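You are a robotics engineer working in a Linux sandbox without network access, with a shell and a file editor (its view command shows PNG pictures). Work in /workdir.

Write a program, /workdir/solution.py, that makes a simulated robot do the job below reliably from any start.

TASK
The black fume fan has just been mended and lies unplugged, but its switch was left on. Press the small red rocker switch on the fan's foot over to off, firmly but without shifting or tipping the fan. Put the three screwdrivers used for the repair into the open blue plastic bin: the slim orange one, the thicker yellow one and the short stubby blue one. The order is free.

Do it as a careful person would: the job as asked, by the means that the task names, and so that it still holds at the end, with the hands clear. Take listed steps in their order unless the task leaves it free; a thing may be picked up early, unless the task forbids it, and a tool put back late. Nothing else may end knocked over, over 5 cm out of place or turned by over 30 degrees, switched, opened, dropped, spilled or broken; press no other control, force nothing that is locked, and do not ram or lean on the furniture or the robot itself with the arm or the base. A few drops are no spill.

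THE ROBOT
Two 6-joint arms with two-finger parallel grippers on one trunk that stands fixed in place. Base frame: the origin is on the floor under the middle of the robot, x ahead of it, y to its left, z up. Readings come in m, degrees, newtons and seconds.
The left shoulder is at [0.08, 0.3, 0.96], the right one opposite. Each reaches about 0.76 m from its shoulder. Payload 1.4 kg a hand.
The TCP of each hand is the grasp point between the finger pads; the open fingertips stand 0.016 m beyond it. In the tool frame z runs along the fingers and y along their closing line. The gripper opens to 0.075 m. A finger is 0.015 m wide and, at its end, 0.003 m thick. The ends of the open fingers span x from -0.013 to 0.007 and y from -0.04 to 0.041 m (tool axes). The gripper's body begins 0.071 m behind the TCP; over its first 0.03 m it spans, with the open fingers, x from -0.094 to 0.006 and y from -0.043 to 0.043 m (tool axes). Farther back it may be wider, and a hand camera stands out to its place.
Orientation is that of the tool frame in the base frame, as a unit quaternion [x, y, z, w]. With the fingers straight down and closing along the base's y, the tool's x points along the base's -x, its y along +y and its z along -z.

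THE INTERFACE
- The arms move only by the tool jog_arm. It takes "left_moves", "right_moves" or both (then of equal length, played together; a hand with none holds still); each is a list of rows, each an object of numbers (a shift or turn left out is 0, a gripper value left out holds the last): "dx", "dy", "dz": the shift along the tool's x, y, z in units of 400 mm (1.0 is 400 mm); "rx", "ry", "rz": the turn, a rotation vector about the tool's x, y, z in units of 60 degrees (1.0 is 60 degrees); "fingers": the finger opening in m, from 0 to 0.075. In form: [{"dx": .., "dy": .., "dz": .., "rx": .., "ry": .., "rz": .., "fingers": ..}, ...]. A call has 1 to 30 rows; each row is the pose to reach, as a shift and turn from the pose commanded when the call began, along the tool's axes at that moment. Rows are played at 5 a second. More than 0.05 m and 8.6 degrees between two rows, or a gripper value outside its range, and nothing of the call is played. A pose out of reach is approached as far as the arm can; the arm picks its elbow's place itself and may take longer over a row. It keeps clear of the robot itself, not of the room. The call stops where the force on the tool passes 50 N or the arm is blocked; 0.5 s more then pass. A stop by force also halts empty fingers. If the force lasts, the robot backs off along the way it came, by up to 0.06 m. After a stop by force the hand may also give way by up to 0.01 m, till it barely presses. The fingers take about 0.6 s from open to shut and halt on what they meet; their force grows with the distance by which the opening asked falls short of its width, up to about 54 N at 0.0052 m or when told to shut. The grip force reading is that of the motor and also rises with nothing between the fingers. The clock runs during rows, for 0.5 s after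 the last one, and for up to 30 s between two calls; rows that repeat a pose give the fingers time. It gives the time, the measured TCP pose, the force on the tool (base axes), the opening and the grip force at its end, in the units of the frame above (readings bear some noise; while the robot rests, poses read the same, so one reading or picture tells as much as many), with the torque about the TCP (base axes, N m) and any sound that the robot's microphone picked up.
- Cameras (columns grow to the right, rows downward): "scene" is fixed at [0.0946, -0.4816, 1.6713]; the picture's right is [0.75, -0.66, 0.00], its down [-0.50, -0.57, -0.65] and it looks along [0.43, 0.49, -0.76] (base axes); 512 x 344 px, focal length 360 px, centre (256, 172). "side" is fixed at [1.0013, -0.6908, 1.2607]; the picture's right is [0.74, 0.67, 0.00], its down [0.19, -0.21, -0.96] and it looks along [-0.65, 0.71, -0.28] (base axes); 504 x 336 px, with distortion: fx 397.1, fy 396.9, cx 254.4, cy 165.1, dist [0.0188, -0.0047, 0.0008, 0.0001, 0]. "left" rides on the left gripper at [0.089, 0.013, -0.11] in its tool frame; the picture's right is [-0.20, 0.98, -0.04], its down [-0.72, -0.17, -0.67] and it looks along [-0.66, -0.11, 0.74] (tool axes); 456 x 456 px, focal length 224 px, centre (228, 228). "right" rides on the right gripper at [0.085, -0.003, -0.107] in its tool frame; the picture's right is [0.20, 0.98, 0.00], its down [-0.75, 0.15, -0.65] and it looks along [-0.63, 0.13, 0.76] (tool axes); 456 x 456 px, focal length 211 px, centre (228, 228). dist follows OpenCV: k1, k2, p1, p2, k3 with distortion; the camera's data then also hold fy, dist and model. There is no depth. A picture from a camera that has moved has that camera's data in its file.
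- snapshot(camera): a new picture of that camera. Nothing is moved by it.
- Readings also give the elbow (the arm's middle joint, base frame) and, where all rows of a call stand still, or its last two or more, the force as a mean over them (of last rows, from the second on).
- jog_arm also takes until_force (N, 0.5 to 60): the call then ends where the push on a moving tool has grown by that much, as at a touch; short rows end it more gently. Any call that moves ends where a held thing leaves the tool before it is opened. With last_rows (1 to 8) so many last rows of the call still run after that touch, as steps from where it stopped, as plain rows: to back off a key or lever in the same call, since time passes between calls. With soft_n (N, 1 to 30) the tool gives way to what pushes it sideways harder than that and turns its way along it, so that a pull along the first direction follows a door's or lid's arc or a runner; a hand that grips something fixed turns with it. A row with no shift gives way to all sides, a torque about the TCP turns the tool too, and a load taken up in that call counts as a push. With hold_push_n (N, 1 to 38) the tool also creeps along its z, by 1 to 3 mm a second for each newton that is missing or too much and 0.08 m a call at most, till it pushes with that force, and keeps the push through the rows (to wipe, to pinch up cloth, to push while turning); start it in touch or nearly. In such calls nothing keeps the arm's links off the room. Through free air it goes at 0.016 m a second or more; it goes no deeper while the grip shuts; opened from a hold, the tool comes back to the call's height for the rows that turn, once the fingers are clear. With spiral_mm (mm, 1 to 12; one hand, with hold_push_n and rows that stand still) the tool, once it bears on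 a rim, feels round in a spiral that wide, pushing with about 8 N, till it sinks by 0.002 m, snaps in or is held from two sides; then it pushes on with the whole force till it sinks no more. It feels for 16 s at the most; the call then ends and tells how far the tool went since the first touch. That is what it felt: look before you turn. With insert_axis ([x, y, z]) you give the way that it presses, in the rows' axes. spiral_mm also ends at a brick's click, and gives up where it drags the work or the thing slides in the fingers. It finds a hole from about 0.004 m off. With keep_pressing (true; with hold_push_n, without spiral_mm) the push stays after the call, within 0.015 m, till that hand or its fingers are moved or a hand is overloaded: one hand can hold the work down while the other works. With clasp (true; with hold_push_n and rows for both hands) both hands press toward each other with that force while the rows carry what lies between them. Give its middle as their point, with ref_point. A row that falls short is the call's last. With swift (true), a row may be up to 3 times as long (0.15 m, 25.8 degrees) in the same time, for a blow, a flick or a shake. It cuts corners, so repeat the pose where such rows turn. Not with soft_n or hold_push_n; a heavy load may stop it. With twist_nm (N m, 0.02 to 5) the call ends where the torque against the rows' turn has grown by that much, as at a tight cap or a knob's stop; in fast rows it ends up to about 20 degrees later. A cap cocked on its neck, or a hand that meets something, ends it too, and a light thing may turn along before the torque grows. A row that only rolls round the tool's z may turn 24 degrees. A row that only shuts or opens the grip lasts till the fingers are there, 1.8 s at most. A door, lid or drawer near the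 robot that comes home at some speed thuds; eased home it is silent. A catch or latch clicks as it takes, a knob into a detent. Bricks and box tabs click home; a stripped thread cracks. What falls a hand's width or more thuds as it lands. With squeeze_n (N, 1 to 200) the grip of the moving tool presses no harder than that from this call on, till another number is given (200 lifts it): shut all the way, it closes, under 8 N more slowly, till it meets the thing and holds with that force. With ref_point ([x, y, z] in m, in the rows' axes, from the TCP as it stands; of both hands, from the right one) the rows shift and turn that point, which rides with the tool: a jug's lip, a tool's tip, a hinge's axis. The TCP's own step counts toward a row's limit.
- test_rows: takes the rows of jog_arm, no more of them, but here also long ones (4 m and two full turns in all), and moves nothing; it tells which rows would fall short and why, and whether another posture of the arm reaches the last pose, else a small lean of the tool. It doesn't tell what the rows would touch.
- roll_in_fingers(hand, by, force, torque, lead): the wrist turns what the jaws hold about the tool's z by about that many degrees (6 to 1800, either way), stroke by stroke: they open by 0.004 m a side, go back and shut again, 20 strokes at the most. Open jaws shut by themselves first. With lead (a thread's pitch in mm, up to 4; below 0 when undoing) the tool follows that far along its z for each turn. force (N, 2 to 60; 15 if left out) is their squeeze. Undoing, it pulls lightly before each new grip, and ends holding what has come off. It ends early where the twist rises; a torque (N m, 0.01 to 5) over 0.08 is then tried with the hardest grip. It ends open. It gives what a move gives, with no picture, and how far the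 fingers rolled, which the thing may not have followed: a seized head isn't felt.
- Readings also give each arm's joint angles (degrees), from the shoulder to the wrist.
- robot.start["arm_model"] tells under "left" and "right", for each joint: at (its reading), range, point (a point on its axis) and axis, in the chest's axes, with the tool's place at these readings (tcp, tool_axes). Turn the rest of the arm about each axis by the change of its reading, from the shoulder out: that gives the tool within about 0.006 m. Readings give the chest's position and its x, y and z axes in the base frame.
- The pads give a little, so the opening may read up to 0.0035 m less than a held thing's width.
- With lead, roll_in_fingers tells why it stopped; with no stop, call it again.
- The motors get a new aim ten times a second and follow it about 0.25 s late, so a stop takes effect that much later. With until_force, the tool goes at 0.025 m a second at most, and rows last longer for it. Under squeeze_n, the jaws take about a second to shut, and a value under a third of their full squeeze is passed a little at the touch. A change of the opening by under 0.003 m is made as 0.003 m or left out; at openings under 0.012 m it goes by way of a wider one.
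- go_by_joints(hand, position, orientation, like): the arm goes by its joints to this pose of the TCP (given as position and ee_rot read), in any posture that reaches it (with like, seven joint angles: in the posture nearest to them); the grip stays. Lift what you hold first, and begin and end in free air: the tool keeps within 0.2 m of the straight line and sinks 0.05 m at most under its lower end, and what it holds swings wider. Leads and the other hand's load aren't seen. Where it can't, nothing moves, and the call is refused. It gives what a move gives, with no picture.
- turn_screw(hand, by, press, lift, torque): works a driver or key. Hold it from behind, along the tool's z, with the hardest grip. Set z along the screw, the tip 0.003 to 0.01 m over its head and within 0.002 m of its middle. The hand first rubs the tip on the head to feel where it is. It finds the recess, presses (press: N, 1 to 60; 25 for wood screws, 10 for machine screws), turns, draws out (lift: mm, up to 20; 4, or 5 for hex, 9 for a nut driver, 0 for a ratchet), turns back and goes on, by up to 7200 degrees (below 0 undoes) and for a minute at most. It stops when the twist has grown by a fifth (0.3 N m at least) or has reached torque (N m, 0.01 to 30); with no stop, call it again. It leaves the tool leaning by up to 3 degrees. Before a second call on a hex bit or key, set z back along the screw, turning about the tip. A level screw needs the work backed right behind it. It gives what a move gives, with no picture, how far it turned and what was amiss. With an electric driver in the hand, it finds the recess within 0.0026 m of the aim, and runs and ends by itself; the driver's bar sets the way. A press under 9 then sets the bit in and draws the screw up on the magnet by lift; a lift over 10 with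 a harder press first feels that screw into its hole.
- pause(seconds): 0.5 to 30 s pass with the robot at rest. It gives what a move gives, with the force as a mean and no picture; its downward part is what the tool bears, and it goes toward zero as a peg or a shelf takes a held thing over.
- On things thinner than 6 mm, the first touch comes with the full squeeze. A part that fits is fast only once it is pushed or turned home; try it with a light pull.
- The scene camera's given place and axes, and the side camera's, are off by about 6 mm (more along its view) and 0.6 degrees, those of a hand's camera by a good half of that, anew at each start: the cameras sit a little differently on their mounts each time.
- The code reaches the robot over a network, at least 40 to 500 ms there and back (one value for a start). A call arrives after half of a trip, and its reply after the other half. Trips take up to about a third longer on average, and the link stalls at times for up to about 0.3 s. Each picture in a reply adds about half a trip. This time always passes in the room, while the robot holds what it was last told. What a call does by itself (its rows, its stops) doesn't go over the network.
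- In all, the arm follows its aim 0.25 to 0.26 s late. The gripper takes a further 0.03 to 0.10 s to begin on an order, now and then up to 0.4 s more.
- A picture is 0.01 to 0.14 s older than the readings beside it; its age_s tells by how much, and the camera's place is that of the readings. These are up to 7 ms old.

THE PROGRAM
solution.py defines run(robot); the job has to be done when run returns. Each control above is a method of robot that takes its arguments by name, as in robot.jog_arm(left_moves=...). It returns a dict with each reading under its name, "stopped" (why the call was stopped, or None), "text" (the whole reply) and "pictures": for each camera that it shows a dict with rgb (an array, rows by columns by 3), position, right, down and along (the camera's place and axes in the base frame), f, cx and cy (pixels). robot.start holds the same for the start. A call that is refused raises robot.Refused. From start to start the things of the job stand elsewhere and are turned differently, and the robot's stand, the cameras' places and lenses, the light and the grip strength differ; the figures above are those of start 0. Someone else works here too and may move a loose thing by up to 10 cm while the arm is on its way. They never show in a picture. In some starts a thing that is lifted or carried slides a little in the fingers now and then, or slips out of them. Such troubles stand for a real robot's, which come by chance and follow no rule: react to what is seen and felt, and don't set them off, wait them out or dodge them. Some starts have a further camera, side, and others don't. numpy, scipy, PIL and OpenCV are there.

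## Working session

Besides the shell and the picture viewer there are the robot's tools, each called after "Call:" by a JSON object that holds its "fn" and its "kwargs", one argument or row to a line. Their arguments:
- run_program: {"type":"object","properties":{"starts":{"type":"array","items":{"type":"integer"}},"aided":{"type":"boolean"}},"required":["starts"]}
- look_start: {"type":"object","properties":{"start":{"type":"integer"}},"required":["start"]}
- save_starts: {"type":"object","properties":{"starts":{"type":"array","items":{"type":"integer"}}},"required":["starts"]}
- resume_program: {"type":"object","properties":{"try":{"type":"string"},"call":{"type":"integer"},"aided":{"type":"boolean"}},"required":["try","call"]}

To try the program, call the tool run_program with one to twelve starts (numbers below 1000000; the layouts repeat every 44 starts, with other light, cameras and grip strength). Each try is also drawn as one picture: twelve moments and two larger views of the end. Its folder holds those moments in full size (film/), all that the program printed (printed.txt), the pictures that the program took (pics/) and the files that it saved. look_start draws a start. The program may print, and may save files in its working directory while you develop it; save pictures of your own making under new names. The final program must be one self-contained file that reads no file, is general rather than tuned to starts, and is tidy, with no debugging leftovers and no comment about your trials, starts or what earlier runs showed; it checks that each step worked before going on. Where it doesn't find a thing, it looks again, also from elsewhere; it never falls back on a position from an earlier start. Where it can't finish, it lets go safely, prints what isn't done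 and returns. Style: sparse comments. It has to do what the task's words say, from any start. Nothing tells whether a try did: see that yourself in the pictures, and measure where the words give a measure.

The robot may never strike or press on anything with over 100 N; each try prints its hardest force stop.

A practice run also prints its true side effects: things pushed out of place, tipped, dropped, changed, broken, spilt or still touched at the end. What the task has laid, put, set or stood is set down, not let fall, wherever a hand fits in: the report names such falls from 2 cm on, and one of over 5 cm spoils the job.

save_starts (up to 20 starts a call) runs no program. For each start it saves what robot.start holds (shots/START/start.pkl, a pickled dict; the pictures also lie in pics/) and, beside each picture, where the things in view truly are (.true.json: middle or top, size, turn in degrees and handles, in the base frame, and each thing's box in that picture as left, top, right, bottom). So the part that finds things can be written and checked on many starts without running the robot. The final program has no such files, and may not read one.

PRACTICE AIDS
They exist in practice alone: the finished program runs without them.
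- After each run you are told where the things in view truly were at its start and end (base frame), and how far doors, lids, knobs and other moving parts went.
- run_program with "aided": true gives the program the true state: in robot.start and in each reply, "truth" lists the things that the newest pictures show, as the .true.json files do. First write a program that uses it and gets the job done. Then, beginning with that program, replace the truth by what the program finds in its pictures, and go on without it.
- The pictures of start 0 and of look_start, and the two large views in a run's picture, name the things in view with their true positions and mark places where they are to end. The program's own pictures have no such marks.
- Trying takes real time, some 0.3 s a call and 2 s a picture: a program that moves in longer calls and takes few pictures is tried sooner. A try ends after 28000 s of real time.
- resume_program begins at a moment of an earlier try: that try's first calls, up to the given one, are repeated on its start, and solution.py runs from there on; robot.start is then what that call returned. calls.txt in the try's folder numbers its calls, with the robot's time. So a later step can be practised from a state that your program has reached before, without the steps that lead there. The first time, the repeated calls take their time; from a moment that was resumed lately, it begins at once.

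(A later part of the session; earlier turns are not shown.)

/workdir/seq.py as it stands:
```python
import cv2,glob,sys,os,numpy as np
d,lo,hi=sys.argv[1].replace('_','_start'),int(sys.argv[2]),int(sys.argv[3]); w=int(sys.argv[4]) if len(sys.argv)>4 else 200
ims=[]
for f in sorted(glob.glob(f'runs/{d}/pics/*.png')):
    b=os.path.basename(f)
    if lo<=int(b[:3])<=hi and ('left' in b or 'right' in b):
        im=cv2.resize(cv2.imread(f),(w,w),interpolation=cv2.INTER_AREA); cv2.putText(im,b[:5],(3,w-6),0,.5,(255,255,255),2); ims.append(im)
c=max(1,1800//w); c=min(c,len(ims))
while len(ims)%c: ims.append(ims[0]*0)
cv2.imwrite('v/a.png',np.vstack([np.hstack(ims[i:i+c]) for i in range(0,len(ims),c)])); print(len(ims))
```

```bash
cd /workdir && cat src/h_job.py
```

```text
# ---------------------------------------------------------------- the job

PARK = 0.27, 0.36, 1.09, 0, 24
AHEAD = 0.40, 0.28, 1.12, -10, 29
MIDDLE = 0.36, 0.08, 1.12, -10, 29
FORWARD = 0.45, 0.0, 1.11, -20, 37, -14
ACROSS = 0.46, 0.16, 1.11, -100, 10, 33
SAG = 0.003
TOO_COSTLY = 70


class Job:
    def __init__(self, api):
        self.robot = Robot(api)
        self.bench = None
        self.fan_off = False
        self.decoys = []
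        self.last_seen = {}
        self.colour_before = {}

    # -- getting about

    def travel(self, arm, goal, fingers=None):
        """Move one arm through free air, with the other one parked."""
        for other in self.robot.arms:
            if other is not arm:
                self.park(other)
        self.robot.move({arm: plan_way(self.bench, arm, goal, max(arm.opening, fingers or 0))}, fingers)

    def hover(self, arm, p, R, fingers=None):
        self.travel(arm, arm.real.solve_leaning(p, R)[0], fingers)
        self.robot.settle(arm, 0.005)

    def park(self, arm):
        goal = arm.posture(*PARK)
        if norm(arm.goal - goal) > 0.05:
            self.robot.move({arm: plan_way(self.bench, arm, goal, arm.opening) if self.bench else goal})

    def withdraw(self, arm):
        """Lift a hand that is low over the bench or in the bin."""
        bench, (p, R) = self.bench, arm.real.pose(arm.goal)
        if bench.bin_inside(p) > 0 and p[2] < bench.height + BIN_HOVER:
            self.robot.slide(arm, vector(*p[:2], bench.height + BIN_HOVER + 0.02), R)
        elif p[2] < bench.height + HOVER:
            self.robot.slide(arm, p + (bench.height + HOVER + 0.02 - p[2]) * unit(UP - R[:, 2]), R)

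    # -- looking

    def look(self, camera):
        view = self.robot.look(camera)
        view.classify(self.bench.height)
        return view

    def look_from(self, arm, posture):
        self.travel(arm, posture, None if arm.held else 0)
        return self.look(arm.name)

    def survey(self):
        """Look at the bench from many places, calibrate arms and cameras by that, and find everything."""
        robot, views = self.robot, []
        left, right = robot.arms
        stops = ({left: PARK, right: PARK}, {left: MIDDLE, right: AHEAD}, {left: FORWARD}, {left: ACROSS},
                 {left: AHEAD, right: MIDDLE}, {right: FORWARD}, {right: ACROSS})
        for stop in stops:
            robot.move({arm: arm.posture(*pose) for arm, pose in stop.items()}, fingers=0)
            cameras = [arm.name for arm in stop] + ([] if views else list(robot.fixed))
            views += [robot.look(camera) for camera in cameras]
        for arm in robot.arms:
            centre_camera(arm, [view for view in views if view.arm is arm])
        height = bench_height(calibrate(robot.arms, views))
        for view in views:
            view.classify(height)
        self.bench = Bench(height, find_bin(views, height), *find_fan(views, height), felt=height + SAG)
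        map_bench(views, self.bench)
        self.note_drivers(views)

    def credit(self, driver):
        """Trust in a sighting: more near where a hand last saw the screwdriver, less where one looked in vain."""
        misses = sum(d.kind is driver.kind and norm(d.handle - driver.handle) < 0.025 for d in self.decoys)
        last = self.last_seen.get(driver.kind)
        nearness = 0 if last is None else 0.15 if norm(driver.handle - last.handle) < 0.15 else -0.06
        return nearness - 0.12 * misses

    def note_drivers(self, views):
        """Find the screwdrivers that are not in the bin yet; gives the kinds that are not seen."""
        bench, missing = self.bench, set()
        bench.lying.clear()
        for kind in KINDS:
            if kind not in bench.stowed:
                found = [(score + self.credit(driver), driver)
                         for score, driver in driver_candidates(views, bench, kind) if score > 0.5]
                score, driver = max(found, key=itemgetter(0), default=(0, None))
                dev('seen', kind.name, round(score, 2), driver and ((driver.handle[:2] * 1e3).round(), dg(bearing(driver.axis))))  #DEV
                if score > 0.5:
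                    bench.note(driver)
                else:
                    missing.add(kind)
        return missing

    def note_fixtures(self, views):
        """Follow the bin and the fan if they have been moved."""
        bench = self.bench
        with suppress(Failed):
            box = find_bin(views, bench.height)
            if norm(box.foot - bench.bin.foot) > 0.02:
                dev('BIN MOVED', (box.foot - bench.bin.foot) * 1e3)  #DEV
                bench.bin = Box(box.foot, bench.bin.yaw + wrap(2 * (box.yaw - bench.bin.yaw)) / 2, bench.bin.size)
        with suppress(Failed):
            fan, switch = find_fan(views, bench.height)
            if norm(switch - bench.switch) > 0.015:
                dev('FAN MOVED', (switch - bench.switch) * 1e3)  #DEV
                bench.fan, bench.switch = fan, switch

    def look_round(self):
        """After a surprise, look from one place after another till everything is found again."""
        bench, (left, right) = self.bench, self.robot.arms
        views = []
        for arm in (right, left):
            views += [self.look_from(arm, arm.posture(*pose)) for pose in (ACROSS, FORWARD, MIDDLE, AHEAD)]
            views += [self.look(camera) for camera in self.robot.fixed]
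            if arm is right:
                views.append(self.look(left.name))
                self.note_fixtures(views)
            missing = self.note_drivers(views)
            if not missing:
                return
        for kind in self.look_into_bin() & missing:
            bench.stowed[kind] = Driver(kind, vector(-kind.length / 2, 0, 0.025), level(0), kind.length)

    def look_into_bin(self):
        """Place the bin and its knobs from close by; gives the kinds of screwdriver that are seen in it."""
        bench, arm = self.bench, self.robot.right
        for _ in range(3):
            views = [self.look_from(arm, plan_look(bench, arm, side)) for side in (1, -1)]
            before = bench.bin
            for shift in (0.025, 0.11, 0.025):
                bench.bin, filled = refit_bin(views, bench.bin, shift)
                if filled > 0.93 and norm(bench.bin.foot - before.foot) < 0.02:
                    break
            dev('bin', (bench.bin.foot - before.foot)[:2] * 1e3, dg(bench.bin.yaw - before.yaw), round(filled, 2))  #DEV
            if filled < 0.75:
                bench.bin = before
                raise Failed("the bin is not where it was")
            if norm(bench.bin.foot - before.foot) < 0.03:
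                break
        if bench.knobs is None:
            bench.knobs = find_knobs(views, bench)
            dev('knobs', len(bench.knobs))  #DEV
        areas = {kind: colour_in_bin(views, bench.bin, kind) for kind in KINDS}
        self.colour_before = areas | self.colour_before | {kind: areas[kind] for kind in bench.lying}
        dev('  areas', [round(1e6 * (areas[kind] - self.colour_before[kind])) for kind in KINDS])  #DEV
        return {kind for kind in KINDS if areas[kind] > self.colour_before[kind] + 0.00025}

    # -- the switch

    def switch_off(self):
        robot, bench = self.robot, self.bench
        R, cost, arm = min(((*plan_press(bench, arm), arm) for arm in robot.arms), key=itemgetter(1))
        dev('press', arm.name, round(cost, 1), dg(np.arccos(-R[2, 2])))  #DEV
        if cost > TOO_COSTLY:
            raise Failed("the switch is out of reach")
        standoff = 0.05 * UP - 0.04 * level(bench.fan.yaw) + 0.005 * level(bearing(R[:, 0]))
        rocker = vector(*bench.switch[:2], bench.height + 0.031)
        self.hover(arm, *pressing_pose(rocker + standoff, R), 0)
        rocker, size = self.read_rocker(arm, rocker)
        for _ in range(2):
            if not self.fan_off:
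                rocker = self.press_rocker(arm, R, rocker, size)
                robot.slide(arm, *pressing_pose(rocker + standoff, R))
                rocker = self.read_rocker(arm, rocker, size)[0]
        if not self.fan_off:
            raise Failed("the rocker did not go over")

    def read_rocker(self, arm, guess, size=None):
        """See by its tilt, and by whether a click was heard, if the rocker is off; gives its place and size."""
        rocker, tilt, size = fit_rocker(self.look(arm.name), self.bench.fan, guess, size)
        dev('  rocker', dg(tilt), size * 1e3, self.robot.clicks, tru())  #DEV
        self.fan_off = tilt < rad(4 if self.robot.clicks else -5)
        return rocker, size

    def press_rocker(self, arm, R, rocker, size):
        """Set the fingertip on the rocker's far end and press harder till it clicks; gives the rocker's place."""
        robot, bench, inward = self.robot, self.bench, level(self.bench.fan.yaw)
        robot.slide(arm, *pressing_pose(rocker + 0.02 * UP - 0.002 * inward, R))
        rocker = fit_rocker(self.look(arm.name), bench.fan, rocker, size)[0]
        clicks, end = robot.clicks, (size[0] / 2 + 0.0015) * inward
        for _ in range(4):
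            self.touch_down(arm, *pressing_pose(rocker + end, R), 0.0012)
            tip = arm.fingertip(arm.joints)
            old = rocker + end  #DEV
            rocker = fit_rocker(self.look(arm.name), bench.fan, tip - end, size)[0]
            miss = (tip - rocker - end) @ turn(2, bench.fan.yaw)
            dev('  tip', (tip - old) * 1e3, 'miss', miss * 1e3, 'h', round((tip[2] - bench.height) * 1e3, 1), tru())  #DEV
            if robot.clicks > clicks or (abs(miss[0]) < 0.002 and abs(miss[1]) < 0.005):
                break
            robot.slide(arm, *pressing_pose(tip + 0.012 * UP, R))
        else:
            raise Failed("the fingertip does not land on the rocker")
        arm.goal = arm.joints
        with suppress(Failed):  # the jolt of a stiff rocker going over may stop the arm
            for force in (3, 4.5, 6, 8, 11, 14, 17, 20, 24, 28, 33, 38, 43):
                if robot.clicks == clicks:
                    robot.push(arm, force * (0.4 * inward - UP))
                    dev('  push', force, (arm.fingertip(arm.joints) - tip) * 1e3, arm.force, tru())  #DEV
        robot.slide(arm, *pressing_pose(tip + 0.02 * UP - 0.003 * inward, R))
        return rocker

    def touch_down(self, arm, p, R, within):
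        """Lower the hand till it bears lightly; gives the height at which it does, above the one expected."""
        self.robot.slide(arm, p + 0.012 * UP, R)
        self.robot.settle(arm, within)
        for depth in (0.002, 0.007, 0.012, 0.017):
            self.robot.slide(arm, p - depth * UP, R, step=0.006)
            dev('    touch', depth, arm.lag * 1e3, arm.force)  #DEV
            if arm.lag[2] > 0.0045:
                break
        return arm.lag[2] - depth

    # -- the screwdrivers

    def aim(self, grasp, kind, close):
        """Place a screwdriver by the hand's own picture and suit the grasp to it."""
        bench, known = self.bench, self.bench.note(self.bench.lying[kind])
        views = [self.look(grasp.arm.name).without(bench.solids())]
        leeway = (0.015, rad(8), 0.01) if close else (0.03, rad(25))
        seen = fit_driver(views, known, *leeway, trusted=close)
        score = likeness(views, seen)
        dev('  aim', round(score, 2), (seen.handle - known.handle) * 1e3, dg(wrap(bearing(seen.axis) - bearing(known.axis))), round(seen.length * 1e3))  #DEV
        if score < (0.35 if close else 0.57):
            self.decoys.append(known)
            raise Failed(f"the {kind.name} screwdriver is not where it was")
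        if score > 0.7:
            self.last_seen[kind] = seen
        grasp, cost = adjust_grasp(bench, grasp, bench.note(seen))
        if cost > TOO_COSTLY:
            raise Failed(f"the {kind.name} screwdriver is out of reach")
        return grasp

    def straddle(self, grasp, kind, opening):
        """Set the open fingers down on the bench on both sides of a handle."""
        robot, bench, arm = self.robot, self.bench, grasp.arm
        for _ in range(3):
            p, R = grasp.pose(bench, bench.lying[kind])
            stilt = (opening / 2 - kind.radius) * abs(R[2, 1])  # a leaning hand stands higher while it is open
            robot.slide(arm, p + 0.02 * UP, R, opening)
            felt = bench.felt + self.touch_down(arm, p + stilt * UP, R, 0.002)
            dev('  rise', round((felt - bench.felt) * 1e3, 1), round((felt - bench.height) * 1e3, 1))  #DEV
            if felt > bench.height + 0.016:
                raise Failed("something is in the way of the fingers")
            bench.felt = felt
            stood, grasp = grasp, self.aim(grasp, kind, close=True)
            miss = arm.real.pose(arm.joints)[0] - stood.pose(bench, bench.lying[kind])[0]
            dev('  miss', miss @ turn(2, bearing(bench.lying[kind].axis)) * 1e3)  #DEV
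            if norm(miss[:2]) < 0.006:
                break
        robot.slide(arm, vector(*p[:2], arm.real.pose(arm.joints)[0][2] - stilt - 0.005), R)

    def pick(self, planned, kind):
        robot, bench, arm = self.robot, self.bench, planned.arm
        self.hover(arm, *planned.hover(bench, bench.lying[kind]), jaw_width(kind))
        grasp = self.aim(planned, kind, close=False)
        robot.slide(arm, *grasp.hover(bench, bench.lying[kind], 0.045))
        p, R = grasp.pose(bench, bench.lying[kind])
        if robot.lower(arm, p + 0.025 * UP, R) > 0.011:
            raise Failed("something is in the way of the hand")
        grasp = self.aim(grasp, kind, close=True)
        opening = min(2 * kind.radius + 0.016 + 0.02 * abs(np.sin(grasp.twist)), jaw_width(kind))
        self.straddle(grasp, kind, opening)
        robot.grip(arm, 0, LIGHT_SQUEEZE)
        dev('  grip', round(arm.opening * 1e3, 1), 'of', round(kind.width(grasp.share) * 1e3, 1), arm.lag * 1e3)  #DEV
        if not 0.65 * kind.width(grasp.share) < arm.opening < kind.width(grasp.share) + 0.008:
            robot.grip(arm, opening)
            raise Failed(f"the {kind.name} screwdriver is not between the fingers")
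        robot.grip(arm, 0)
        driver = bench.lying.pop(kind)
        arm.held = driver.relative(*arm.real.pose(arm.joints)).between_fingers()
        robot.slide(arm, *grasp.hover(bench, driver))
        self.last_seen.pop(kind, None)

    def lay(self, arm, p, R, opening, shortfall):
        """Lower the screwdriver, let go if it is down within the shortfall, and rise; gives where it lies."""
        robot, above = self.robot, arm.real.pose(arm.goal)[0]
        missing = robot.lower(arm, p, R)
        dev('  down', round(missing * 1e3), arm.lag * 1e3, round(arm.opening * 1e3, 1))  #DEV
        self.look(arm.name)  #DEV
        laid = None
        if missing < shortfall:
            laid, arm.held = arm.held.carried(*arm.real.pose(arm.joints)), None
            robot.grip(arm, opening)
        robot.slide(arm, above, R)
        self.look(arm.name)  #DEV
        return laid

    def lay_on_bench(self, arm, next_grasp):
        bench, kind = self.bench, arm.held.kind
        for shortfall in (0.015, 0.025, 0.045):
            p, R = plan_spot(bench, arm, arm.held, next_grasp).pose(bench, arm.held)
            self.hover(arm, p + 0.055 * UP, R)
            laid = self.lay(arm, p - 0.003 * UP, R, jaw_width(kind), shortfall)
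            if laid:
                self.last_seen[kind] = bench.note(laid)
                return
            bench.clutter = np.vstack([bench.clutter, p])
        raise Failed(f"there is no room to set the {kind.name} screwdriver down")

    def lay_in_bin(self, arm, seed):
        """Gives where the screwdriver lies in the bin, or None if it does not go in as it is held."""
        bench, held = self.bench, arm.held
        blocked = 0
        for attempt in range(4):
            berth, cost = plan_berth(bench, arm, held, seed)
            dev(f'  berth {cost:.1f} {berth.along:.1f} {berth.across:.1f} {dg(berth.yaw, berth.dip, berth.roll)} {berth.drop*1e3:.0f}')  #DEV
            if cost > TOO_COSTLY:
                break
            p, R = berth.pose(bench, held)
            self.hover(arm, p + BIN_HOVER * UP, R)
            view = self.look(arm.name)
            dev('  bin', round(refit_bin([view], bench.bin, 0.005)[1], 2), 'hold', round(arm.opening * 1e3, 1), round(handle_match([view], held.carried(view.tcp, view.tool), 0), 2))  #DEV
            if attempt or (sits_as_gripped(view, held) and refit_bin([view], bench.bin, 0.005)[1] > 0.92):
                laid = self.lay(arm, p, R, release_width(held.kind), 0.016 + 0.006 * blocked)
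                if laid:
                    return laid
                blocked += 1
                bench.wall = min(bench.wall + 0.003, 0.009)
            self.look_into_bin()
            if not (sits_as_gripped(view, held) or sits_as_gripped(self.look(arm.name), held)):
                dev('  SLID')  #DEV
                break
        return None

    def easiest_grasp(self, kind):
        return min((plan_grasp(self.bench, arm, self.bench.lying[kind]) for arm in self.robot.arms), key=itemgetter(1))

    def stow(self, kind):
        """Lay a screwdriver into the bin, by way of another place on the bench if it has to be taken anew."""
        bench, right = self.bench, self.robot.right
        if bench.knobs is None:
            self.look_into_bin()
        for relays in range(4):
            if kind not in bench.lying:
                raise Failed(f"the {kind.name} screwdriver is not in sight")
            bench.felt = bench.height + SAG
            driver = bench.note(bench.lying[kind])
            direct, cost, seed = plan_stowing(bench, right, driver)
            ideal, least, _ = plan_stowing(bench, right, driver, in_place=False)
            easy, effort = self.easiest_grasp(kind)
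            dev(kind.name, f'direct {cost:.1f} {direct.share:.2f} {dg(direct.pivot, direct.roll, direct.twist)} ideal {least:.1f} {dg(ideal.pivot, ideal.twist)} easy {easy.arm.name} {effort:.1f} {easy.share:.2f} {dg(easy.pivot, easy.roll, easy.twist)}')  #DEV
            if cost < min(least + effort + 3 + 5 * relays, TOO_COSTLY):
                self.pick(direct, kind)
                laid = self.lay_in_bin(right, seed)
                if laid:
                    return self.check_stowed(laid)
                self.lay_on_bench(right, ideal)
            elif effort < TOO_COSTLY:
                self.pick(easy, kind)
                self.lay_on_bench(easy.arm, ideal)
            else:
                raise Failed(f"the {kind.name} screwdriver is out of reach")
        raise Failed(f"the {kind.name} screwdriver does not go into the bin")

    def check_stowed(self, laid):
        """A screwdriver that was let go in the bin counts as stowed if it shows there, or nowhere else."""
        bench, kind = self.bench, laid.kind
        place = laid.relative(*bench.bin.frame)
        if kind not in self.look_into_bin():
            self.look_round()
            if kind in bench.lying:
                raise Failed(f"the {kind.name} screwdriver did not stay in the bin")
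        bench.stowed[kind] = place

    # -- the whole

    def free_hands(self):
        """Lift the hands clear, and set down what they still hold."""
        for arm in self.robot.arms:
            with suppress(Failed):
                self.withdraw(arm)
            if arm.held:
                self.lay_on_bench(arm, Grasp(arm, 0.25, 0, 0, 0))

    def undone(self):
        stowed = self.bench.stowed if self.bench else {}
        steps = {} if self.fan_off else {"switch the fan off": self.switch_off}
        return steps | {f"put the {kind.name} screwdriver into the bin": partial(self.stow, kind)
                        for kind in KINDS if kind not in stowed}

    def work(self):
        """Try the steps, turning to another when one keeps failing; gives the troubles met with each."""
        troubles = {name: [] for name in self.undone()}
        while steps := {name: step for name, step in self.undone().items() if len(troubles[name]) < 6}:
            name = min(steps, key=lambda name: len(troubles[name]) // 2)
            try:
                if self.bench is None:
                    self.survey()
                self.free_hands()
                steps[name]()
            except TROUBLES as trouble:
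                dev('FAILED', trouble, '' if isinstance(trouble, Failed) else _tb.format_exc())  #DEV
                troubles[name].append(trouble)
                if self.bench:
                    with suppress(*TROUBLES):
                        self.free_hands()
                        self.look_round()
        return troubles


def run(robot):
    job = Job(robot)
    troubles = job.work()
    for arm in job.robot.arms:
        with suppress(Failed):
            job.park(arm)
    for name in job.undone():
        print(f"Not done: {name} ({troubles[name][-1]}).")
```

```bash
cd /workdir && cat src/g_robot.py dev_tail.py build.py && python seq.py 035_35000 20 60 450
```

```text
# ---------------------------------------------------------------- the robot

PLAY = rad([0.2, 0.5, 0.45, 0.45, 0.35, 0.3])  # by which friction leaves each joint short of its aim
STIFFNESS = np.array([80, 80, 80, 10, 10, 10])  # N m a radian
FULL_SQUEEZE, LIGHT_SQUEEZE = 200, 7


class Arm:
    """Goal is the posture wanted; aim is the one commanded, which leads it by the joints' play."""

    def __init__(self, name, start):
        self.name, self.side = name, 1 if name == "left" else -1
        self.ideal = self.real = Kinematics(start["arm_model"][name], np.array(start["chest position"]))
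        self.held = None
        self.read(start)
        self.aim = self.goal = self.joints
        view, (p, R) = View(start["pictures"][name]), self.ideal.pose(self.joints)
        self.eye, self.lens = (view.eye - p) @ R, R.T @ view.axes

    def read(self, reply):
        p, R = np.array(reply[f"{self.name}_position"]), Rot.from_quat(reply[f"{self.name}_ee_rot"]).as_matrix()
        self.joints = self.ideal.solve(p, R)[0]
        self.opening = reply[f"{self.name}_grip_width"]
        self.force = np.array(reply.get(f"{self.name}_mean force", reply[f"{self.name}_ft_force"]))  #DEV

    def camera_pose(self, joints):
        p, R = self.real.pose(joints)
        return p + R @ self.eye, R @ self.lens

    def fingertip(self, joints):
        p, R = self.real.pose(joints)
        return p + R @ FINGERTIP

    def posture(self, x, y, z, heading, pitch, lean=0):
        """Joint angles for a pose that is given for the left arm and mirrored for the right."""
        frame = tool_frame(*rad([self.side * heading, pitch, self.side * lean]))
        return self.ideal.solve(np.array([x, self.side * y, z]), frame)[0]

    def line(self, p, R):
        """Joint waypoints along a straight line to a pose."""
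        p0, R0 = self.real.pose(self.goal)
        shares = np.linspace(0, 1, 9)[1:, None]
        frames = R0 @ Rot.from_rotvec(shares * Rot.from_matrix(R0.T @ R).as_rotvec()).as_matrix()
        q, slack = self.real.solve_leaning(p0 + shares * (p - p0), frames)
        if slack.min() < -0.006:
            raise Failed("the arm does not reach that far")
        return q

    @property
    def lag(self):
        """How far the fingertip is from its goal."""
        return self.fingertip(self.joints) - self.fingertip(self.goal)


class Robot:
    def __init__(self, api):
        self.api = api
        self.right = Arm("right", api.start)
        self.arms = Arm("left", api.start), self.right
        self.fixed = {name: View(picture) for name, picture in api.start["pictures"].items()
                      if name not in ("left", "right")}
        self.clicks = 0

    def look(self, camera):
        view = View(self.api.snapshot(camera=camera)["pictures"][camera])
        if camera in self.fixed:
            view.eye, view.axes = self.fixed[camera].eye, self.fixed[camera].axes
            self.fixed[camera] = view
        for arm in sorted(self.arms, key=lambda arm: arm.name != camera):
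            if arm.name == camera:
                view.ride(arm, arm.joints, arm.opening)
            else:
                view.hide(body_spheres(arm, arm.joints))
                view.hide(finger_spheres(*arm.real.pose(arm.joints), arm.opening))
        return view

    def send(self, aims, fingers=None, **options):
        """One jog_arm call that takes the arms through these postures; gives why it was cut short, if it was."""
        for arm, q in aims.items():
            (p0, R0), (p, R) = arm.ideal.pose(arm.aim), arm.ideal.pose(np.array(q))
            steps = np.c_[(p - p0) @ R0 / 0.4, Rot.from_matrix(R0.T @ R).as_rotvec(degrees=True) / 60]
            if fingers is not None:
                steps = np.c_[steps, np.broadcast_to(fingers, len(q))]
            options[f"{arm.name}_moves"] = [dict(zip(("dx", "dy", "dz", "rx", "ry", "rz", "fingers"), row))
                                            for row in steps.tolist()]
        try:
            reply = self.api.jog_arm(**options)
        except self.api.Refused as refusal:
            raise Failed(f"a move was refused ({refusal})") from None
        self.clicks += "click" in str(reply.get("heard"))
        trouble = reply["stopped"] or next((key for key in reply if "out of reach" in key), None)
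        for arm in self.arms:
            arm.read(reply)
            if arm in aims:
                arm.aim, arm.goal = (arm.joints, arm.joints) if trouble else (aims[arm][-1], arm.goal)
        for arm in self.arms:
            if arm.held and (arm.opening < 0.0015 or "left the tool" in str(reply["stopped"])):
                lost, arm.held = arm.held, None
                raise Failed(f"the {lost.kind.name} screwdriver slipped out of the fingers")
        if reply["stopped"]:
            raise Failed(reply["stopped"].split(";")[0])
        return trouble

    def move(self, ways, fingers=None, step=0.03):
        """Take each arm through its joint waypoints, by about this step a row, and let it come to rest."""
        paths, goals = {}, {arm: np.atleast_2d(way)[-1] for arm, way in ways.items()}
        for arm, way in ways.items():
            if np.abs(arm.aim - arm.goal).max() > rad(1.6):
                self.push(arm, np.zeros(3))
            corners = np.vstack([arm.goal, way])
            q = np.concatenate(np.linspace(corners[:-1], corners[1:], 25, axis=1))
            p, R = arm.ideal.pose(q)
            turns = Rot.from_matrix(R[:-1].transpose(0, 2, 1) @ R[1:]).magnitude()
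            rows = np.r_[0, np.cumsum(np.maximum(norm(np.diff(p, axis=0)) / step, turns / rad(5.5)) + 1e-9)]
            paths[arm] = interp1d(rows / rows[-1], q, axis=0), rows[-1]
        count = 2 + int(max(length for _, length in paths.values()))
        aims = {}
        for arm, (path, _) in paths.items():
            q = path(np.linspace(0, 1, count))
            before = np.vstack([[arm.joints] * 3, q])[:count]
            aims[arm] = q + PLAY * np.clip((q - before) / rad(0.2), -1, 1)
        for part in np.array_split(np.minimum(np.arange(count + 2), count - 1), (count + 31) // 30):
            trouble = self.send({arm: q[part] for arm, q in aims.items()}, fingers)
            if trouble and max(norm(arm.fingertip(arm.joints) - arm.fingertip(goals[arm])) for arm in ways) > 0.015:
                raise Failed(trouble)
        for arm in ways:
            arm.goal = goals[arm]

    def slide(self, arm, p, R, fingers=None, step=0.015):
        self.move({arm: arm.line(p, R)}, fingers, step)

    def settle(self, arm, within=0.0025):
        """In free air, nudge the joints till the arm stands at its goal."""
        for _ in range(3):
            if within < norm(arm.lag) < 0.02:
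                way = np.clip((arm.goal - arm.joints) / rad(0.2), -1, 1)
                self.send({arm: [arm.goal + way * np.clip(way * (arm.aim - arm.joints), 0.8 * PLAY, 3 * PLAY)] * 2})

    def lower(self, arm, p, R):
        """Go down to a pose step by step, no farther than a touch; gives the distance by which it falls short."""
        start = arm.real.pose(arm.goal)[0]
        for stop in np.linspace(start, p, 2 + int(norm(p - start) / 0.02))[1:]:
            self.slide(arm, stop, R, step=0.008)
            missing = arm.real.pose(arm.joints)[0] - p
            dev('    lower', round(missing[2] * 1e3), arm.lag * 1e3)  #DEV
            if arm.lag[2] > 0.011:
                self.slide(arm, p + (missing[2] - 0.002) * UP, R)
                break
        return missing[2]

    def push(self, arm, force):
        """Bear on what the fingertip touches with this force, by the give of the joints."""
        levers = (arm.fingertip(arm.goal + 1e-4 * np.eye(6)) - arm.fingertip(arm.goal)) / 1e-4
        aim = arm.goal + levers @ force / STIFFNESS
        rows = 3 + int(np.abs(aim - arm.aim).sum() / rad(6))
        self.send({arm: [*np.linspace(arm.aim, aim, rows + 1)[1:], aim]})

    def grip(self, arm, opening, squeeze=FULL_SQUEEZE):
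        self.send({arm: [arm.aim] * 4}, opening, squeeze_n=squeeze)


import pickle as _pk, sys as _sys, traceback as _tb
np.set_printoptions(precision=1, suppress=True, linewidth=200)
_TXT, _LOOKS, _S = [], [], {}
dg = lambda *a: tuple(int(round(float(np.degrees(x)))) for x in a)
def dev(*a): _TXT.append(f"[{_S.get('n',0)}] " + ' '.join(map(str, a)))
def _plain(o):
    if isinstance(o, (Bench, Box, Driver, Arm, Kinematics)): return ('@', type(o).__name__, _plain(vars(o)))
    if isinstance(o, View): return ('@', 'View', _plain({k: v for k, v in vars(o).items() if k not in ('log', 'tint', 'colours')}))
    if isinstance(o, Kind): return '@' + o.name
    if isinstance(o, dict): return {_plain(k): _plain(v) for k, v in o.items()}
    if isinstance(o, list): return [_plain(v) for v in o]
    return o
class _Api:
    def __init__(s, r): s.r = r; s.start = r.start; s.Refused = r.Refused
    def __getattr__(s, k):
        def f(**kw):
            _S['n'] = _S.get('n', 0) + 1
            o = _S['last'] = getattr(s.r, k)(**kw)
            for x in o:
                if (x in ('stopped', 'heard') and o[x]) or 'reach' in x: dev('    !!', x, o[x])
            return o
        return f
_look = Robot.look
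def _look2(self, camera):
    v = _look(self, camera); v.name = camera
    tag = '/'.join(f.name for f in _tb.extract_stack()[:-1] if f.name in vars(Job) and f.name != 'look')
    job = _S.get('job')
    _LOOKS.append(dict(tag=tag, n=_S['n'], view=v if 'survey' in tag else _plain(v), bench=_plain(job.bench), truth=_S['last'].get('truth')))
    return v
Robot.look = _look2
_survey = Job.survey
def _survey2(self):
    try: _survey(self)
    finally:
        for l in _LOOKS: l['view'] = _plain(l['view'])
Job.survey = _survey2
_init = Job.__init__
def _init2(self, api): _S['job'] = self; _init(self, api)
Job.__init__ = _init2
def tru():
    T = {t['name']: t for t in _S['last'].get('truth') or []}
    return T.get('fume fan switch', {}).get('now'), T.get('fume fan', {}).get('centre')
ONLY_SWITCH = False
if ONLY_SWITCH:
    Job.undone = lambda self: {} if self.fan_off or _S.get('n', 0) > 40 else {'sw': self.switch_off}
    Job.note_drivers = lambda self, views: []
_run = run
def run(robot):
    try: _run(_Api(robot))
    except Exception: dev(_tb.format_exc()); print(_tb.format_exc()[-600:])
    finally:
        import resource; dev('rss', resource.getrusage(resource.RUSAGE_SELF).ru_maxrss // 1024)
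        open('dev.txt', 'w').write('\n'.join(_TXT) + '\n')
        _pk.dump(_plain(_LOOKS), open('looks.pkl', 'wb'))
import glob,sys
s=''.join(open(f).read() for f in sorted(glob.glob('/workdir/src/*.py')))
if 'final' in sys.argv: s=''.join(l for l in s.splitlines(True) if '#DEV' not in l)
else: s+=open('/workdir/dev_tail.py').read()
compile(s,'solution.py','exec'); open('/workdir/solution.py','w').write(s); print(len(s.splitlines()),'lines')
8
```

View /workdir/v/a.png

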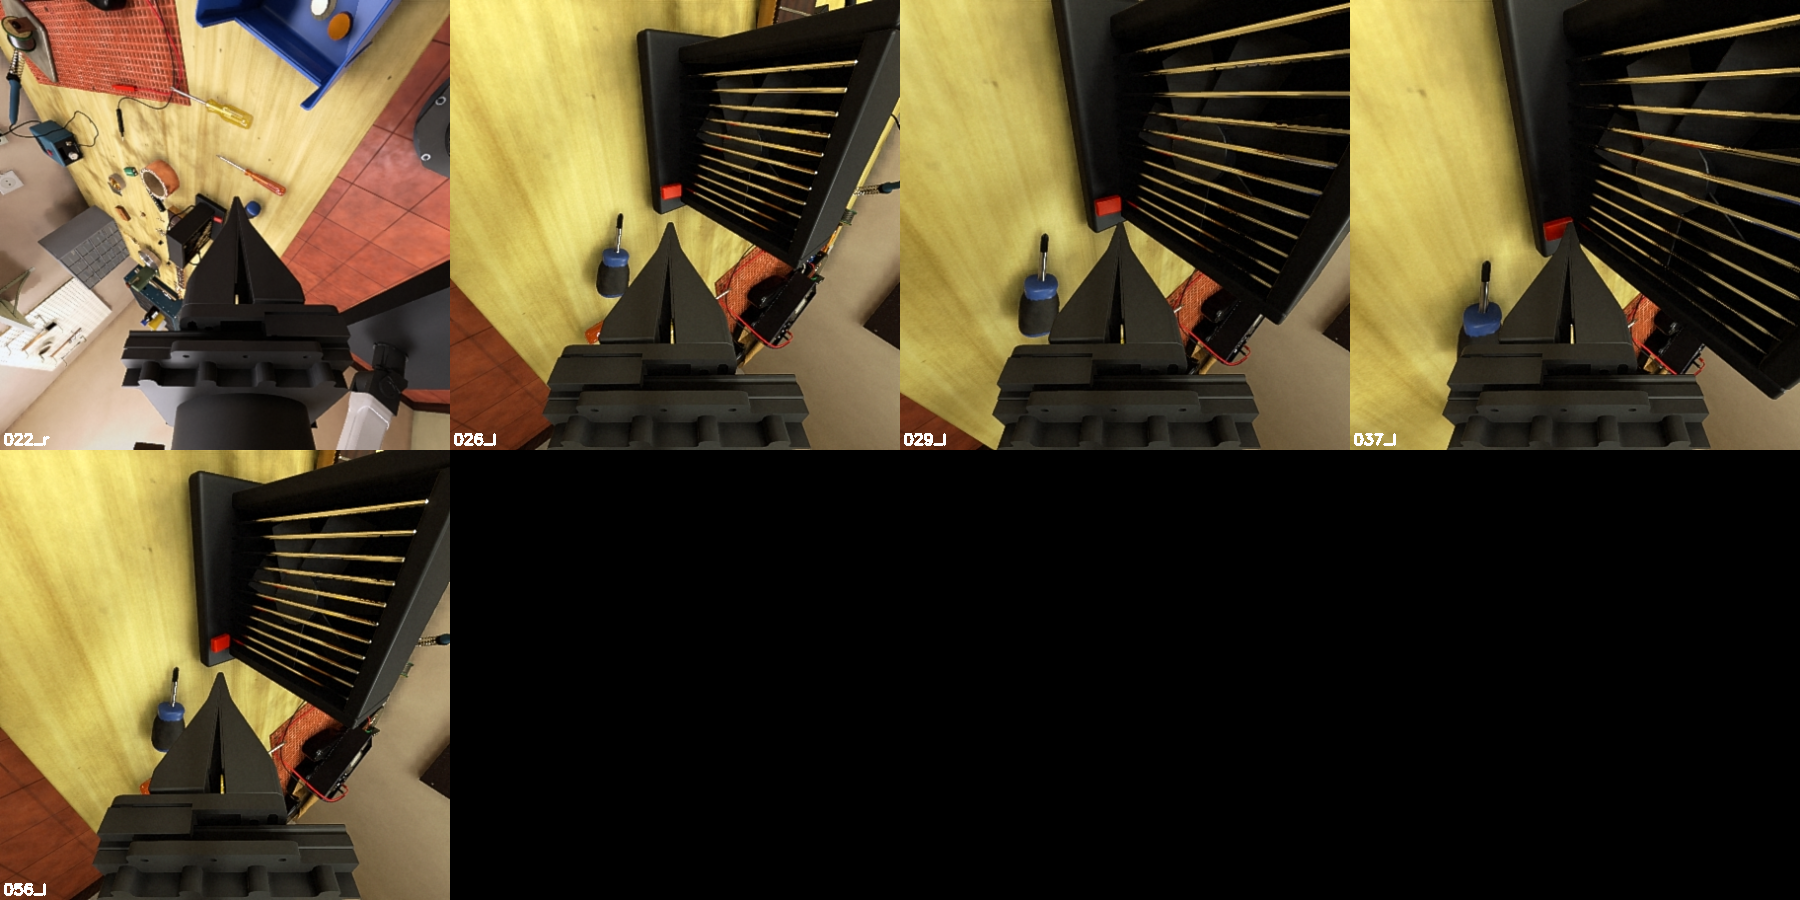

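```bash
cd /workdir && sed -i 's/^ONLY_SWITCH = False/ONLY_SWITCH = True/' dev_tail.py && python build.py && grep -n "def plan_press" -A45 src/f_plan.py && grep -n "def pressing_pose" -B3 -A10 src/*.py && grep -n "def fit_rocker" -A45 src/e_find.py && grep -n "FINGERTIP =" src/*.py
```

```text
1814 lines
233:def plan_press(bench, arm):
234-    """The turn of the hand for the switch: leant away from the grille, with the camera looking along it."""
235-    def frame(heading, pitch, lean):
236-        return tool_frame(bench.fan.yaw + heading, pitch, -np.sign(heading) * lean)
237-
238-    def cost(heading, pitch, lean):
239-        far_end = bench.switch + 0.008 * level(bench.fan.yaw)
240-        q, slack = arm.real.solve(*pressing_pose(far_end, frame(heading, pitch, lean)))
241-        body = body_spheres(arm, q)
242-        room = np.minimum(bench.room(body), sphere_gap(body, bench.others(None, bench.switch)))
243-        return (reach_cost(slack - 0.008) + room_cost(room) + (heading > 0) + (pitch / rad(15)) ** 2
244-                + (np.cos(heading) / rad(8)) ** 2 + ((lean - rad(35)) / rad(8)) ** 2)
245-
246-    x, least = search(cost, rad([(-110, 110), (-15, 25), (30, 55)]))
247-    return frame(*x), least
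248-
249-
250-def plan_look(bench, arm, side):
251-    """A posture from which the hand camera sees the bin's floor, looking to the left (1) or the right (-1)."""
252-    points = bench.bin.point(grid((-0.42, 0, 0.42), (-0.4, 0.4), [0.1]))
253-    fingertip = (0.016 * UP - arm.eye) @ arm.lens
254-
255-    def posture(dx, dy, z, heading, pitch, lean):
256-        R = tool_frame(bearing(bench.bin.foot - arm.real.base) + side * heading, pitch, -side * lean)
257-        return arm.real.solve(bench.bin.foot + vector(dx, dy, z), R)
258-
259-    def cost(*x):
260-        q, slack = posture(*x)
261-        eye, axes = arm.camera_pose(q)
262-        seen = (points - eye[:, None]) @ axes
263-        u, v = np.moveaxis(seen[..., :2] / np.maximum(seen[..., 2:], 0.01), -1, 0)
264-        hand = (fingertip[1] + 0.8 * np.abs(u * fingertip[2] - fingertip[0])) / fingertip[2]
265-        unseen = ramp(np.max([np.abs(u) - 0.95, -v - 0.95, v - hand], 0), -0.1, 0.4)
266-        unseen += ramp(bench.bin_sight(eye[:, None], points), 0.01, -0.04)
267-        room = np.minimum(arm_room(bench, arm, q, 0), bench.room(load_spheres(arm, q, 0)))
268-        return 20 * unseen.mean(-1) + reach_cost(slack - 0.005) + room_cost(room - 0.025)
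269-
270-    ranges = (-0.2, 0.1), (-0.2, 0.2), (0.16, 0.3), rad([20, 115]), rad([-35, 25]), rad([-10, 45])
271-    return posture(*search(cost, ranges, 300)[0])[0]
272-
273-
274-def plan_way(bench, arm, goal, opening):
275-    """Joint waypoints to a goal, over what stands between, by raising the arm at the shoulder."""
276-    raises = grid(*[rad([0, 4, 8, 13, 19, 26, 34, 44])] * 2)[:, :, None] * np.eye(6)[1]
277-    ways = np.stack(np.broadcast_arrays(arm.goal, arm.goal - raises[:, 0], goal - raises[:, 1], goal), 1)
278-    q = np.hstack([np.linspace(ways[:, k], ways[:, k + 1], count, axis=1) for k, count in enumerate((10, 30, 10))])
src/f_plan.py-226-    return Grasp(arm, *x[:4]), least, x[4:]
src/f_plan.py-227-
src/f_plan.py-228-
src/f_plan.py:229:def pressing_pose(point, R):
src/f_plan.py-230-    return point - R @ FINGERTIP, R
src/f_plan.py-231-
src/f_plan.py-232-
src/f_plan.py-233-def plan_press(bench, arm):
src/f_plan.py-234-    """The turn of the hand for the switch: leant away from the grille, with the camera looking along it."""
src/f_plan.py-235-    def frame(heading, pitch, lean):
src/f_plan.py-236-        return tool_frame(bench.fan.yaw + heading, pitch, -np.sign(heading) * lean)
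src/f_plan.py-237-
src/f_plan.py-238-    def cost(heading, pitch, lean):
src/f_plan.py-239-        far_end = bench.switch + 0.008 * level(bench.fan.yaw)
139:def fit_rocker(view, fan, guess, size=None):
140-    """The middle of the rocker's top, taken to be as high as the guess, its tilt (above 0: on) and its size."""
141-    patch = red_patch(view, guess, 0.033)
142-    if patch is None or len(patch) < 40:
143-        raise Failed("the switch is not where it was")
144-    usual, leeway = ((0.0165, 0.0095, 0.003), (0.005, 0.003, 0.0005)) if size is None else (size, 0.0002)
145-    ways = level(np.arange(24) * np.pi / 12)[:, :2].T
146-    seen = (patch @ ways).max(0) - 1.5
147-
148-    def misfit(x):
149-        corners = carried(vector(*x[:2], guess[2]), turn(2, fan.yaw) @ turn(1, -x[2]),
150-                          grid((-0.5, 0.5), (-0.5, 0.5), (-1, 0)) * x[3:])
151-        extent = view.project(corners) @ ways
152-        excess = extent.max(0) - seen
153-        return np.r_[excess * ((excess < 0) | view.shows(corners)[extent.argmax(0)]), (x[3:] - usual) / leeway]
154-
155-    start = np.r_[view.at_height(patch.mean(0), guess[2])[:2], 0, usual]
156-    x = least_squares(misfit, start, x_scale=(1, 1, 100, 1, 1, 1)).x
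157-    return vector(*x[:2], guess[2]), x[2], x[3:]
158-
159-
160-# Test marks round a handle's outline: the slice, the angle from the shaft's way, and the gap to the outline.
161-MARKS = np.vstack([grid(range(7), rad([-90, 90]), (-0.006, -0.002, 0.002, 0.006)),
162-                   grid([0], rad([145, 180, 215]), (-0.008, -0.003, 0.003, 0.01)),
163-                   grid([6], rad([-35, 35]), (-0.003, 0.003, 0.01))])
164-
165-
166-def handle_match(views, driver, surround=1):
167-    """How much better the handle's outline holds its colour than the ground around it does, from -1 to 1."""
168-    kind, axis = driver.kind, driver.axis[..., None, :]
169-    radii, (own, angle, gap) = np.array(kind.radii), MARKS.T
170-    own, ends = own.astype(int), 0.007 / kind.length
171-    centres = driver.at(np.linspace(ends, kind.collar - ends, 7))
172-
173-    def stretched(v, factor):  # along the axis, so that the handle's slices become spheres
174-        return v + (factor - 1) * axis * (v * axis).sum(-1, keepdims=True)
175-
176-    held = seen = wanted = 0
177-    for view in views:
178-        sight = stretched(centres - view.eye, radii[0] / 0.007)
179-        rays, depths = unit(sight), norm(sight)
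180-        side = unit(np.cross(rays, axis))
181-        ahead = np.cross(side, rays)
182-        outward = np.cos(angle)[:, None] * ahead[..., own, :] + np.sin(angle)[:, None] * side[..., own, :]
183-        marks = sight[..., own, :] + outward * (radii[own] + gap)[:, None]
184-        apart = np.sqrt(np.abs(2 - 2 * unit(marks) @ np.swapaxes(rays, -1, -2))) * depths[..., None, :] - radii
src/f_plan.py:5:FINGERTIP = np.array([0.003, 0, 0.016])
```

Call:
{"fn": "run_program", "kwargs": {
  "starts": [35000],
  "aided": true
}}

```text
start 35000: the program ran to its end; ended at 79 s after 47 calls; force stops 0; side effects: none; picture: runs/036_start35000/film.png
truly, at the start (base frame, m): fume fan switch middle [0.584, 0.171, 0.889], turned to 12.0 degrees (shut -12.0, open 12.0); fume fan middle [0.618, 0.217, 0.938], turned -89.0 degrees; flat screwdriver middle [0.546, 0.01, 0.87], turned 1.0 degrees; knob bin middle [0.504, -0.304, 0.923], turned 166.0 degrees; stubby screwdriver middle [0.521, 0.113, 0.88], turned 71.0 degrees; cross-head screwdriver middle [0.648, -0.084, 0.877], turned 0.0 degrees; skirted knob middle [0.466, -0.312, 0.875], turned -178.0 degrees; dome knob middle [0.48, -0.264, 0.877], turned 41.0 degrees; dome knob middle [0.501, -0.322, 0.877], turned 135.0 degrees; barrel knob middle [0.509, -0.28, 0.874], turned -6.0 degrees; barrel knob middle [0.532, -0.321, 0.874], turned 88.0 degrees; skirted knob middle [0.543, -0.286, 0.875], turned -53.0 degrees; fume fan plug middle [0.639, 0.36, 0.882], turned -107.0 degrees; fume fan cord middle [0.672, 0.292, 0.924]; roll of copper tape middle [0.78, 0.162, 0.888], turned -118.0 degrees; spare pickup middle [0.823, 0.284, 0.872], turned -57.0 degrees
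truly, at the end (base frame, m): fume fan switch middle [0.584, 0.171, 0.889], turned to -12.0 degrees (shut -12.0, open 12.0); fume fan middle [0.618, 0.217, 0.938], turned -89.0 degrees; flat screwdriver middle [0.546, 0.01, 0.87], turned 1.0 degrees; knob bin middle [0.504, -0.304, 0.923], turned 166.0 degrees; stubby screwdriver middle [0.521, 0.113, 0.88], turned 71.0 degrees; cross-head screwdriver middle [0.648, -0.084, 0.877], turned 0.0 degrees; skirted knob middle [0.466, -0.312, 0.875], turned -178.0 degrees; dome knob middle [0.48, -0.264, 0.877], turned 41.0 degrees; dome knob middle [0.501, -0.322, 0.877], turned 135.0 degrees; barrel knob middle [0.509, -0.28, 0.874], turned -6.0 degrees; barrel knob middle [0.532, -0.321, 0.874], turned 88.0 degrees; skirted knob middle [0.543, -0.286, 0.875], turned -53.0 degrees; fan rotor middle [0.618, 0.217, 0.944], turned to 0.0 degrees (shut 0.0, open 360.0); fume fan plug middle [0.639, 0.36, 0.882], turned -107.0 degrees; fume fan cord middle [0.672, 0.292, 0.924]
truly, parts that move: fume fan switch turns from -12 (shut) to 12 (open) degrees: 12 at the start, -12 to 12 on the way, -12 at the end; fan rotor turns from 0 (shut) to 360 (open) degrees: 0 at the start, 0 to 0 on the way, 0 at the end
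```

```bash
cd /workdir && cat runs/036_start35000/dev.txt; cat lg.py; python lg.py "push|heard|stopped" 034 | cut -c1-150 | tail -130
```

```text
[19] press left 0.0 (36,)
[22]   rocker (16,) [16.5  8.6  3. ] 0 (12.0, [0.618, 0.217, 0.938])
[27]     touch 0.002 [-0.  -0.4  0.4] [ 0.8 -0.3  2. ]
[28]     touch 0.007 [0.2 0.4 3.7] [ 0.8 -1.7  4.4]
[29]     touch 0.012 [0.2 0.3 8.5] [ 0.1 -1.1  5.8]
[30]   tip [ 0.2  0.3 -3.5] miss [-1.   1.2  0. ] h 27.5 (11.7, [0.618, 0.217, 0.938])
[31]   push 3 [-0.4 -0.3 -0.1] [-2.1 -0.5  2.5] (11.8, [0.618, 0.217, 0.938])
[32]   push 4.5 [-0.7 -0.9 -0.2] [-1.4  0.   3.7] (11.8, [0.618, 0.217, 0.938])
[33]   push 6 [-0.9 -0.8 -1. ] [-4.7  0.6  5.2] (11.8, [0.618, 0.217, 0.938])
[34]   push 8 [-1.  -1.  -1.5] [-6.   2.5  6.4] (11.8, [0.618, 0.217, 0.938])
[35]   push 11 [-1.  -0.8 -2.3] [-4.6  0.7 10.4] (11.6, [0.618, 0.217, 0.938])
[36]   push 14 [-1.2 -0.9 -3. ] [-3.4 -0.9 13.4] (11.5, [0.618, 0.217, 0.938])
[37]   push 17 [-1.5 -0.9 -3.8] [-6.5  0.4 15.3] (11.3, [0.618, 0.217, 0.938])
[38]   push 20 [-1.9 -1.  -4.7] [-7.3  0.1 18. ] (11.2, [0.618, 0.217, 0.938])
[39]   push 24 [-2.  -1.  -5.9] [-7.1  0.1 22.5] (11.1, [0.618, 0.217, 0.938])
[40]   push 28 [ -4.2  -0.2 -13.1] [-9.1 -1.  24.9] (10.8, [0.618, 0.217, 0.938])
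[41]   push 33 [ -5.9   0.3 -15.8] [-8.5 -0.8 29.5] (10.6, [0.618, 0.217, 0.938])
[42]     !! heard click
[42]   push 38 [ -4.8   0.2 -19. ] [-10.1  -1.2  33.6] (-12.0, [0.618, 0.217, 0.938])
[46]   rocker (-9,) [16.5  8.6  3. ] 1 (-12.0, [0.618, 0.217, 0.938])
[47] rss 240
import sys,re,glob
pat=re.compile(sys.argv[1]); 
for r in sys.argv[2:]:
  for d in sorted(glob.glob('runs/'+(r.replace('_','_start') if '_' in r else r+'_*'))):
    print('==',d[5:])
    for l in open(d+'/dev.txt'):
        if pat.search(l): print(re.sub(r' +',' ',re.sub(r'array|np.float64|[(),]|; the commanded.*','',l.rstrip()))[:150])
== 034_start15018
[27] !! heard click
== 034_start16076
[31] !! heard click
[100] !! stopped stopped in row 9 right hand: the held thing left the tool
== 034_start17029
[30] !! heard click
== 034_start18046
[37] push 3 [-0.4 -0.3 -0.2] [-0.1 -0.2 3.3] 11.7 [0.621 0.11 0.833]
[38] push 4.5 [-0.5 -0.1 -0.9] [ 0.9 -2. 4.8] 11.4 [0.621 0.11 0.833]
[39] push 6 [-0.8 -0.2 -1.3] [-3.4 1.9 6. ] 11.6 [0.621 0.11 0.833]
[40] push 8 [-1. -0.6 -1.8] [-1.6 0.3 7. ] 11.4 [0.621 0.11 0.833]
[41] push 11 [-1.2 0.2 -2.8] [-9.5 3.5 10.8] 11.0 [0.621 0.11 0.833]
[42] push 14 [-1.4 0. -3.3] [-2.3 -0.8 12.1] 10.6 [0.621 0.11 0.833]
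[43] !! heard click
[43] push 17 [ 4.4 -1.3 -8.2] [-1.5 -0.2 12.1] -12.0 [0.621 0.11 0.833]
[111] !! stopped stopped in row 8 right hand: the held thing left the tool
== 034_start19060
[32] push 3 [-0.2 -0.3 -0.3] [-1.9 -0.6 3.2] 11.6 [0.585 0.215 0.933]
[33] push 4.5 [-0.5 -0.8 -0.4] [-1.6 -1.2 4.3] 11.7 [0.585 0.215 0.933]
[34] push 6 [-0.4 -0.9 -1.3] [-2.5 -0.2 5. ] 11.6 [0.585 0.215 0.933]
[35] push 8 [-0.7 -1.3 -1.8] [-2.8 1.4 7.8] 11.5 [0.585 0.215 0.933]
[36] push 11 [-0.6 -1.3 -2.6] [-5.2 1.4 9.2] 11.3 [0.585 0.215 0.933]
[37] push 14 [-0.9 -1.6 -3.6] [-4.3 -0.4 13.4] 11.3 [0.585 0.215 0.933]
[38] push 17 [-1. -1.7 -4.5] [-6.2 -0.7 14.6] 11.1 [0.585 0.215 0.933]
[39] push 20 [-1.1 -1.9 -5.7] [-5.8 -0.9 18.4] 10.8 [0.585 0.215 0.933]
[40] !! heard click
[40] push 24 [ 3.4 -1.6 -11.1] [-6.2 -0.5 19.9] -12.0 [0.585 0.215 0.933]
[217] !! stopped stopped in row 7 left hand: the held thing left the tool
== 034_start20074
[37] !! heard click
[37] push 3 [ 0.1 0.5 -2.4] [-0.2 -1. 1.3] -12.0 [0.625 0.202 0.909]
[114] !! stopped stopped in row 6 right hand: the held thing left the tool
== 034_start21087
[36] push 3 [-0.2 -0.1 -0.1] [-1.6 -0.6 3.3] 11.5 [0.607 0.191 0.831]
[37] push 4.5 [-0.4 -0. -0.6] [-2.8 -0.1 4.5] 11.1 [0.607 0.191 0.831]
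[38] push 6 [-0.4 -0.5 -1.4] [-2.4 0. 6. ] 10.8 [0.607 0.191 0.831]
[39] push 8 [-0.4 -0.3 -1.9] [-3. -0.4 7.4] 9.1 [0.607 0.191 0.831]
[40] !! heard click
[40] push 11 [ 1.6 -1.2 -5. ] [-2. 0.2 8. ] -12.0 [0.607 0.191 0.831]
== 034_start22012
[30] !! heard click
== 034_start7054
[46] push 3 [-0.1 -0.4 -0.1] [ 0.4 -0.5 3. ] 11.3 [0.636 0.208 0.846]
[47] push 4.5 [-0.4 -0.8 -0.7] [-2.6 0.6 4.1] 11.3 [0.636 0.208 0.846]
[48] push 6 [-0.5 -0.7 -1.1] [-5. 1.2 4. ] 11.4 [0.636 0.208 0.846]
[49] push 8 [-0.2 -0.9 -2.2] [-3.7 0.5 6.7] 7.6 [0.636 0.208 0.846]
[50] !! stopped stopped in row 4 left hand: the force on the tool passed its limit at 50 N the readings are from after the stop
[50] !! heard click
[203] !! stopped stopped in row 9 right hand: the held thing left the tool
[203] !! heard thud
== 034_start8816
[34] !! heard click
[63] !! stopped stopped in row 9 right hand: the held thing left the tool
[91] !! stopped stopped in row 7 right hand: the held thing left the tool
[146] !! stopped stopped in row 8 right hand: the held thing left the tool
[245] !! stopped stopped in row 9 right hand: the held thing left the tool
```

```bash
cd /workdir && sed -n 28,47p runs/036_start35000/calls.txt && cat > solution.py <<'E'
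def run(robot):
    s = robot.start
    print({k: v for k, v in s.items() if k.startswith('left_') or k in ('heard', 'stopped')})
    robot.snapshot(camera='left')
E
```

```text
28 48.2 s jog_arm
29 49.8 s jog_arm
30 49.9 s snapshot
31 51.4 s jog_arm
32 52.8 s jog_arm
33 54.2 s jog_arm
34 55.7 s jog_arm
35 57.1 s jog_arm
36 58.5 s jog_arm
37 59.9 s jog_arm
38 61.4 s jog_arm
39 62.8 s jog_arm
40 64.2 s jog_arm
41 65.9 s jog_arm
42 67.5 s jog_arm
43 70.5 s jog_arm
44 72.1 s jog_arm
45 74.2 s jog_arm
46 74.3 s snapshot
47 79.1 s jog_arm
```

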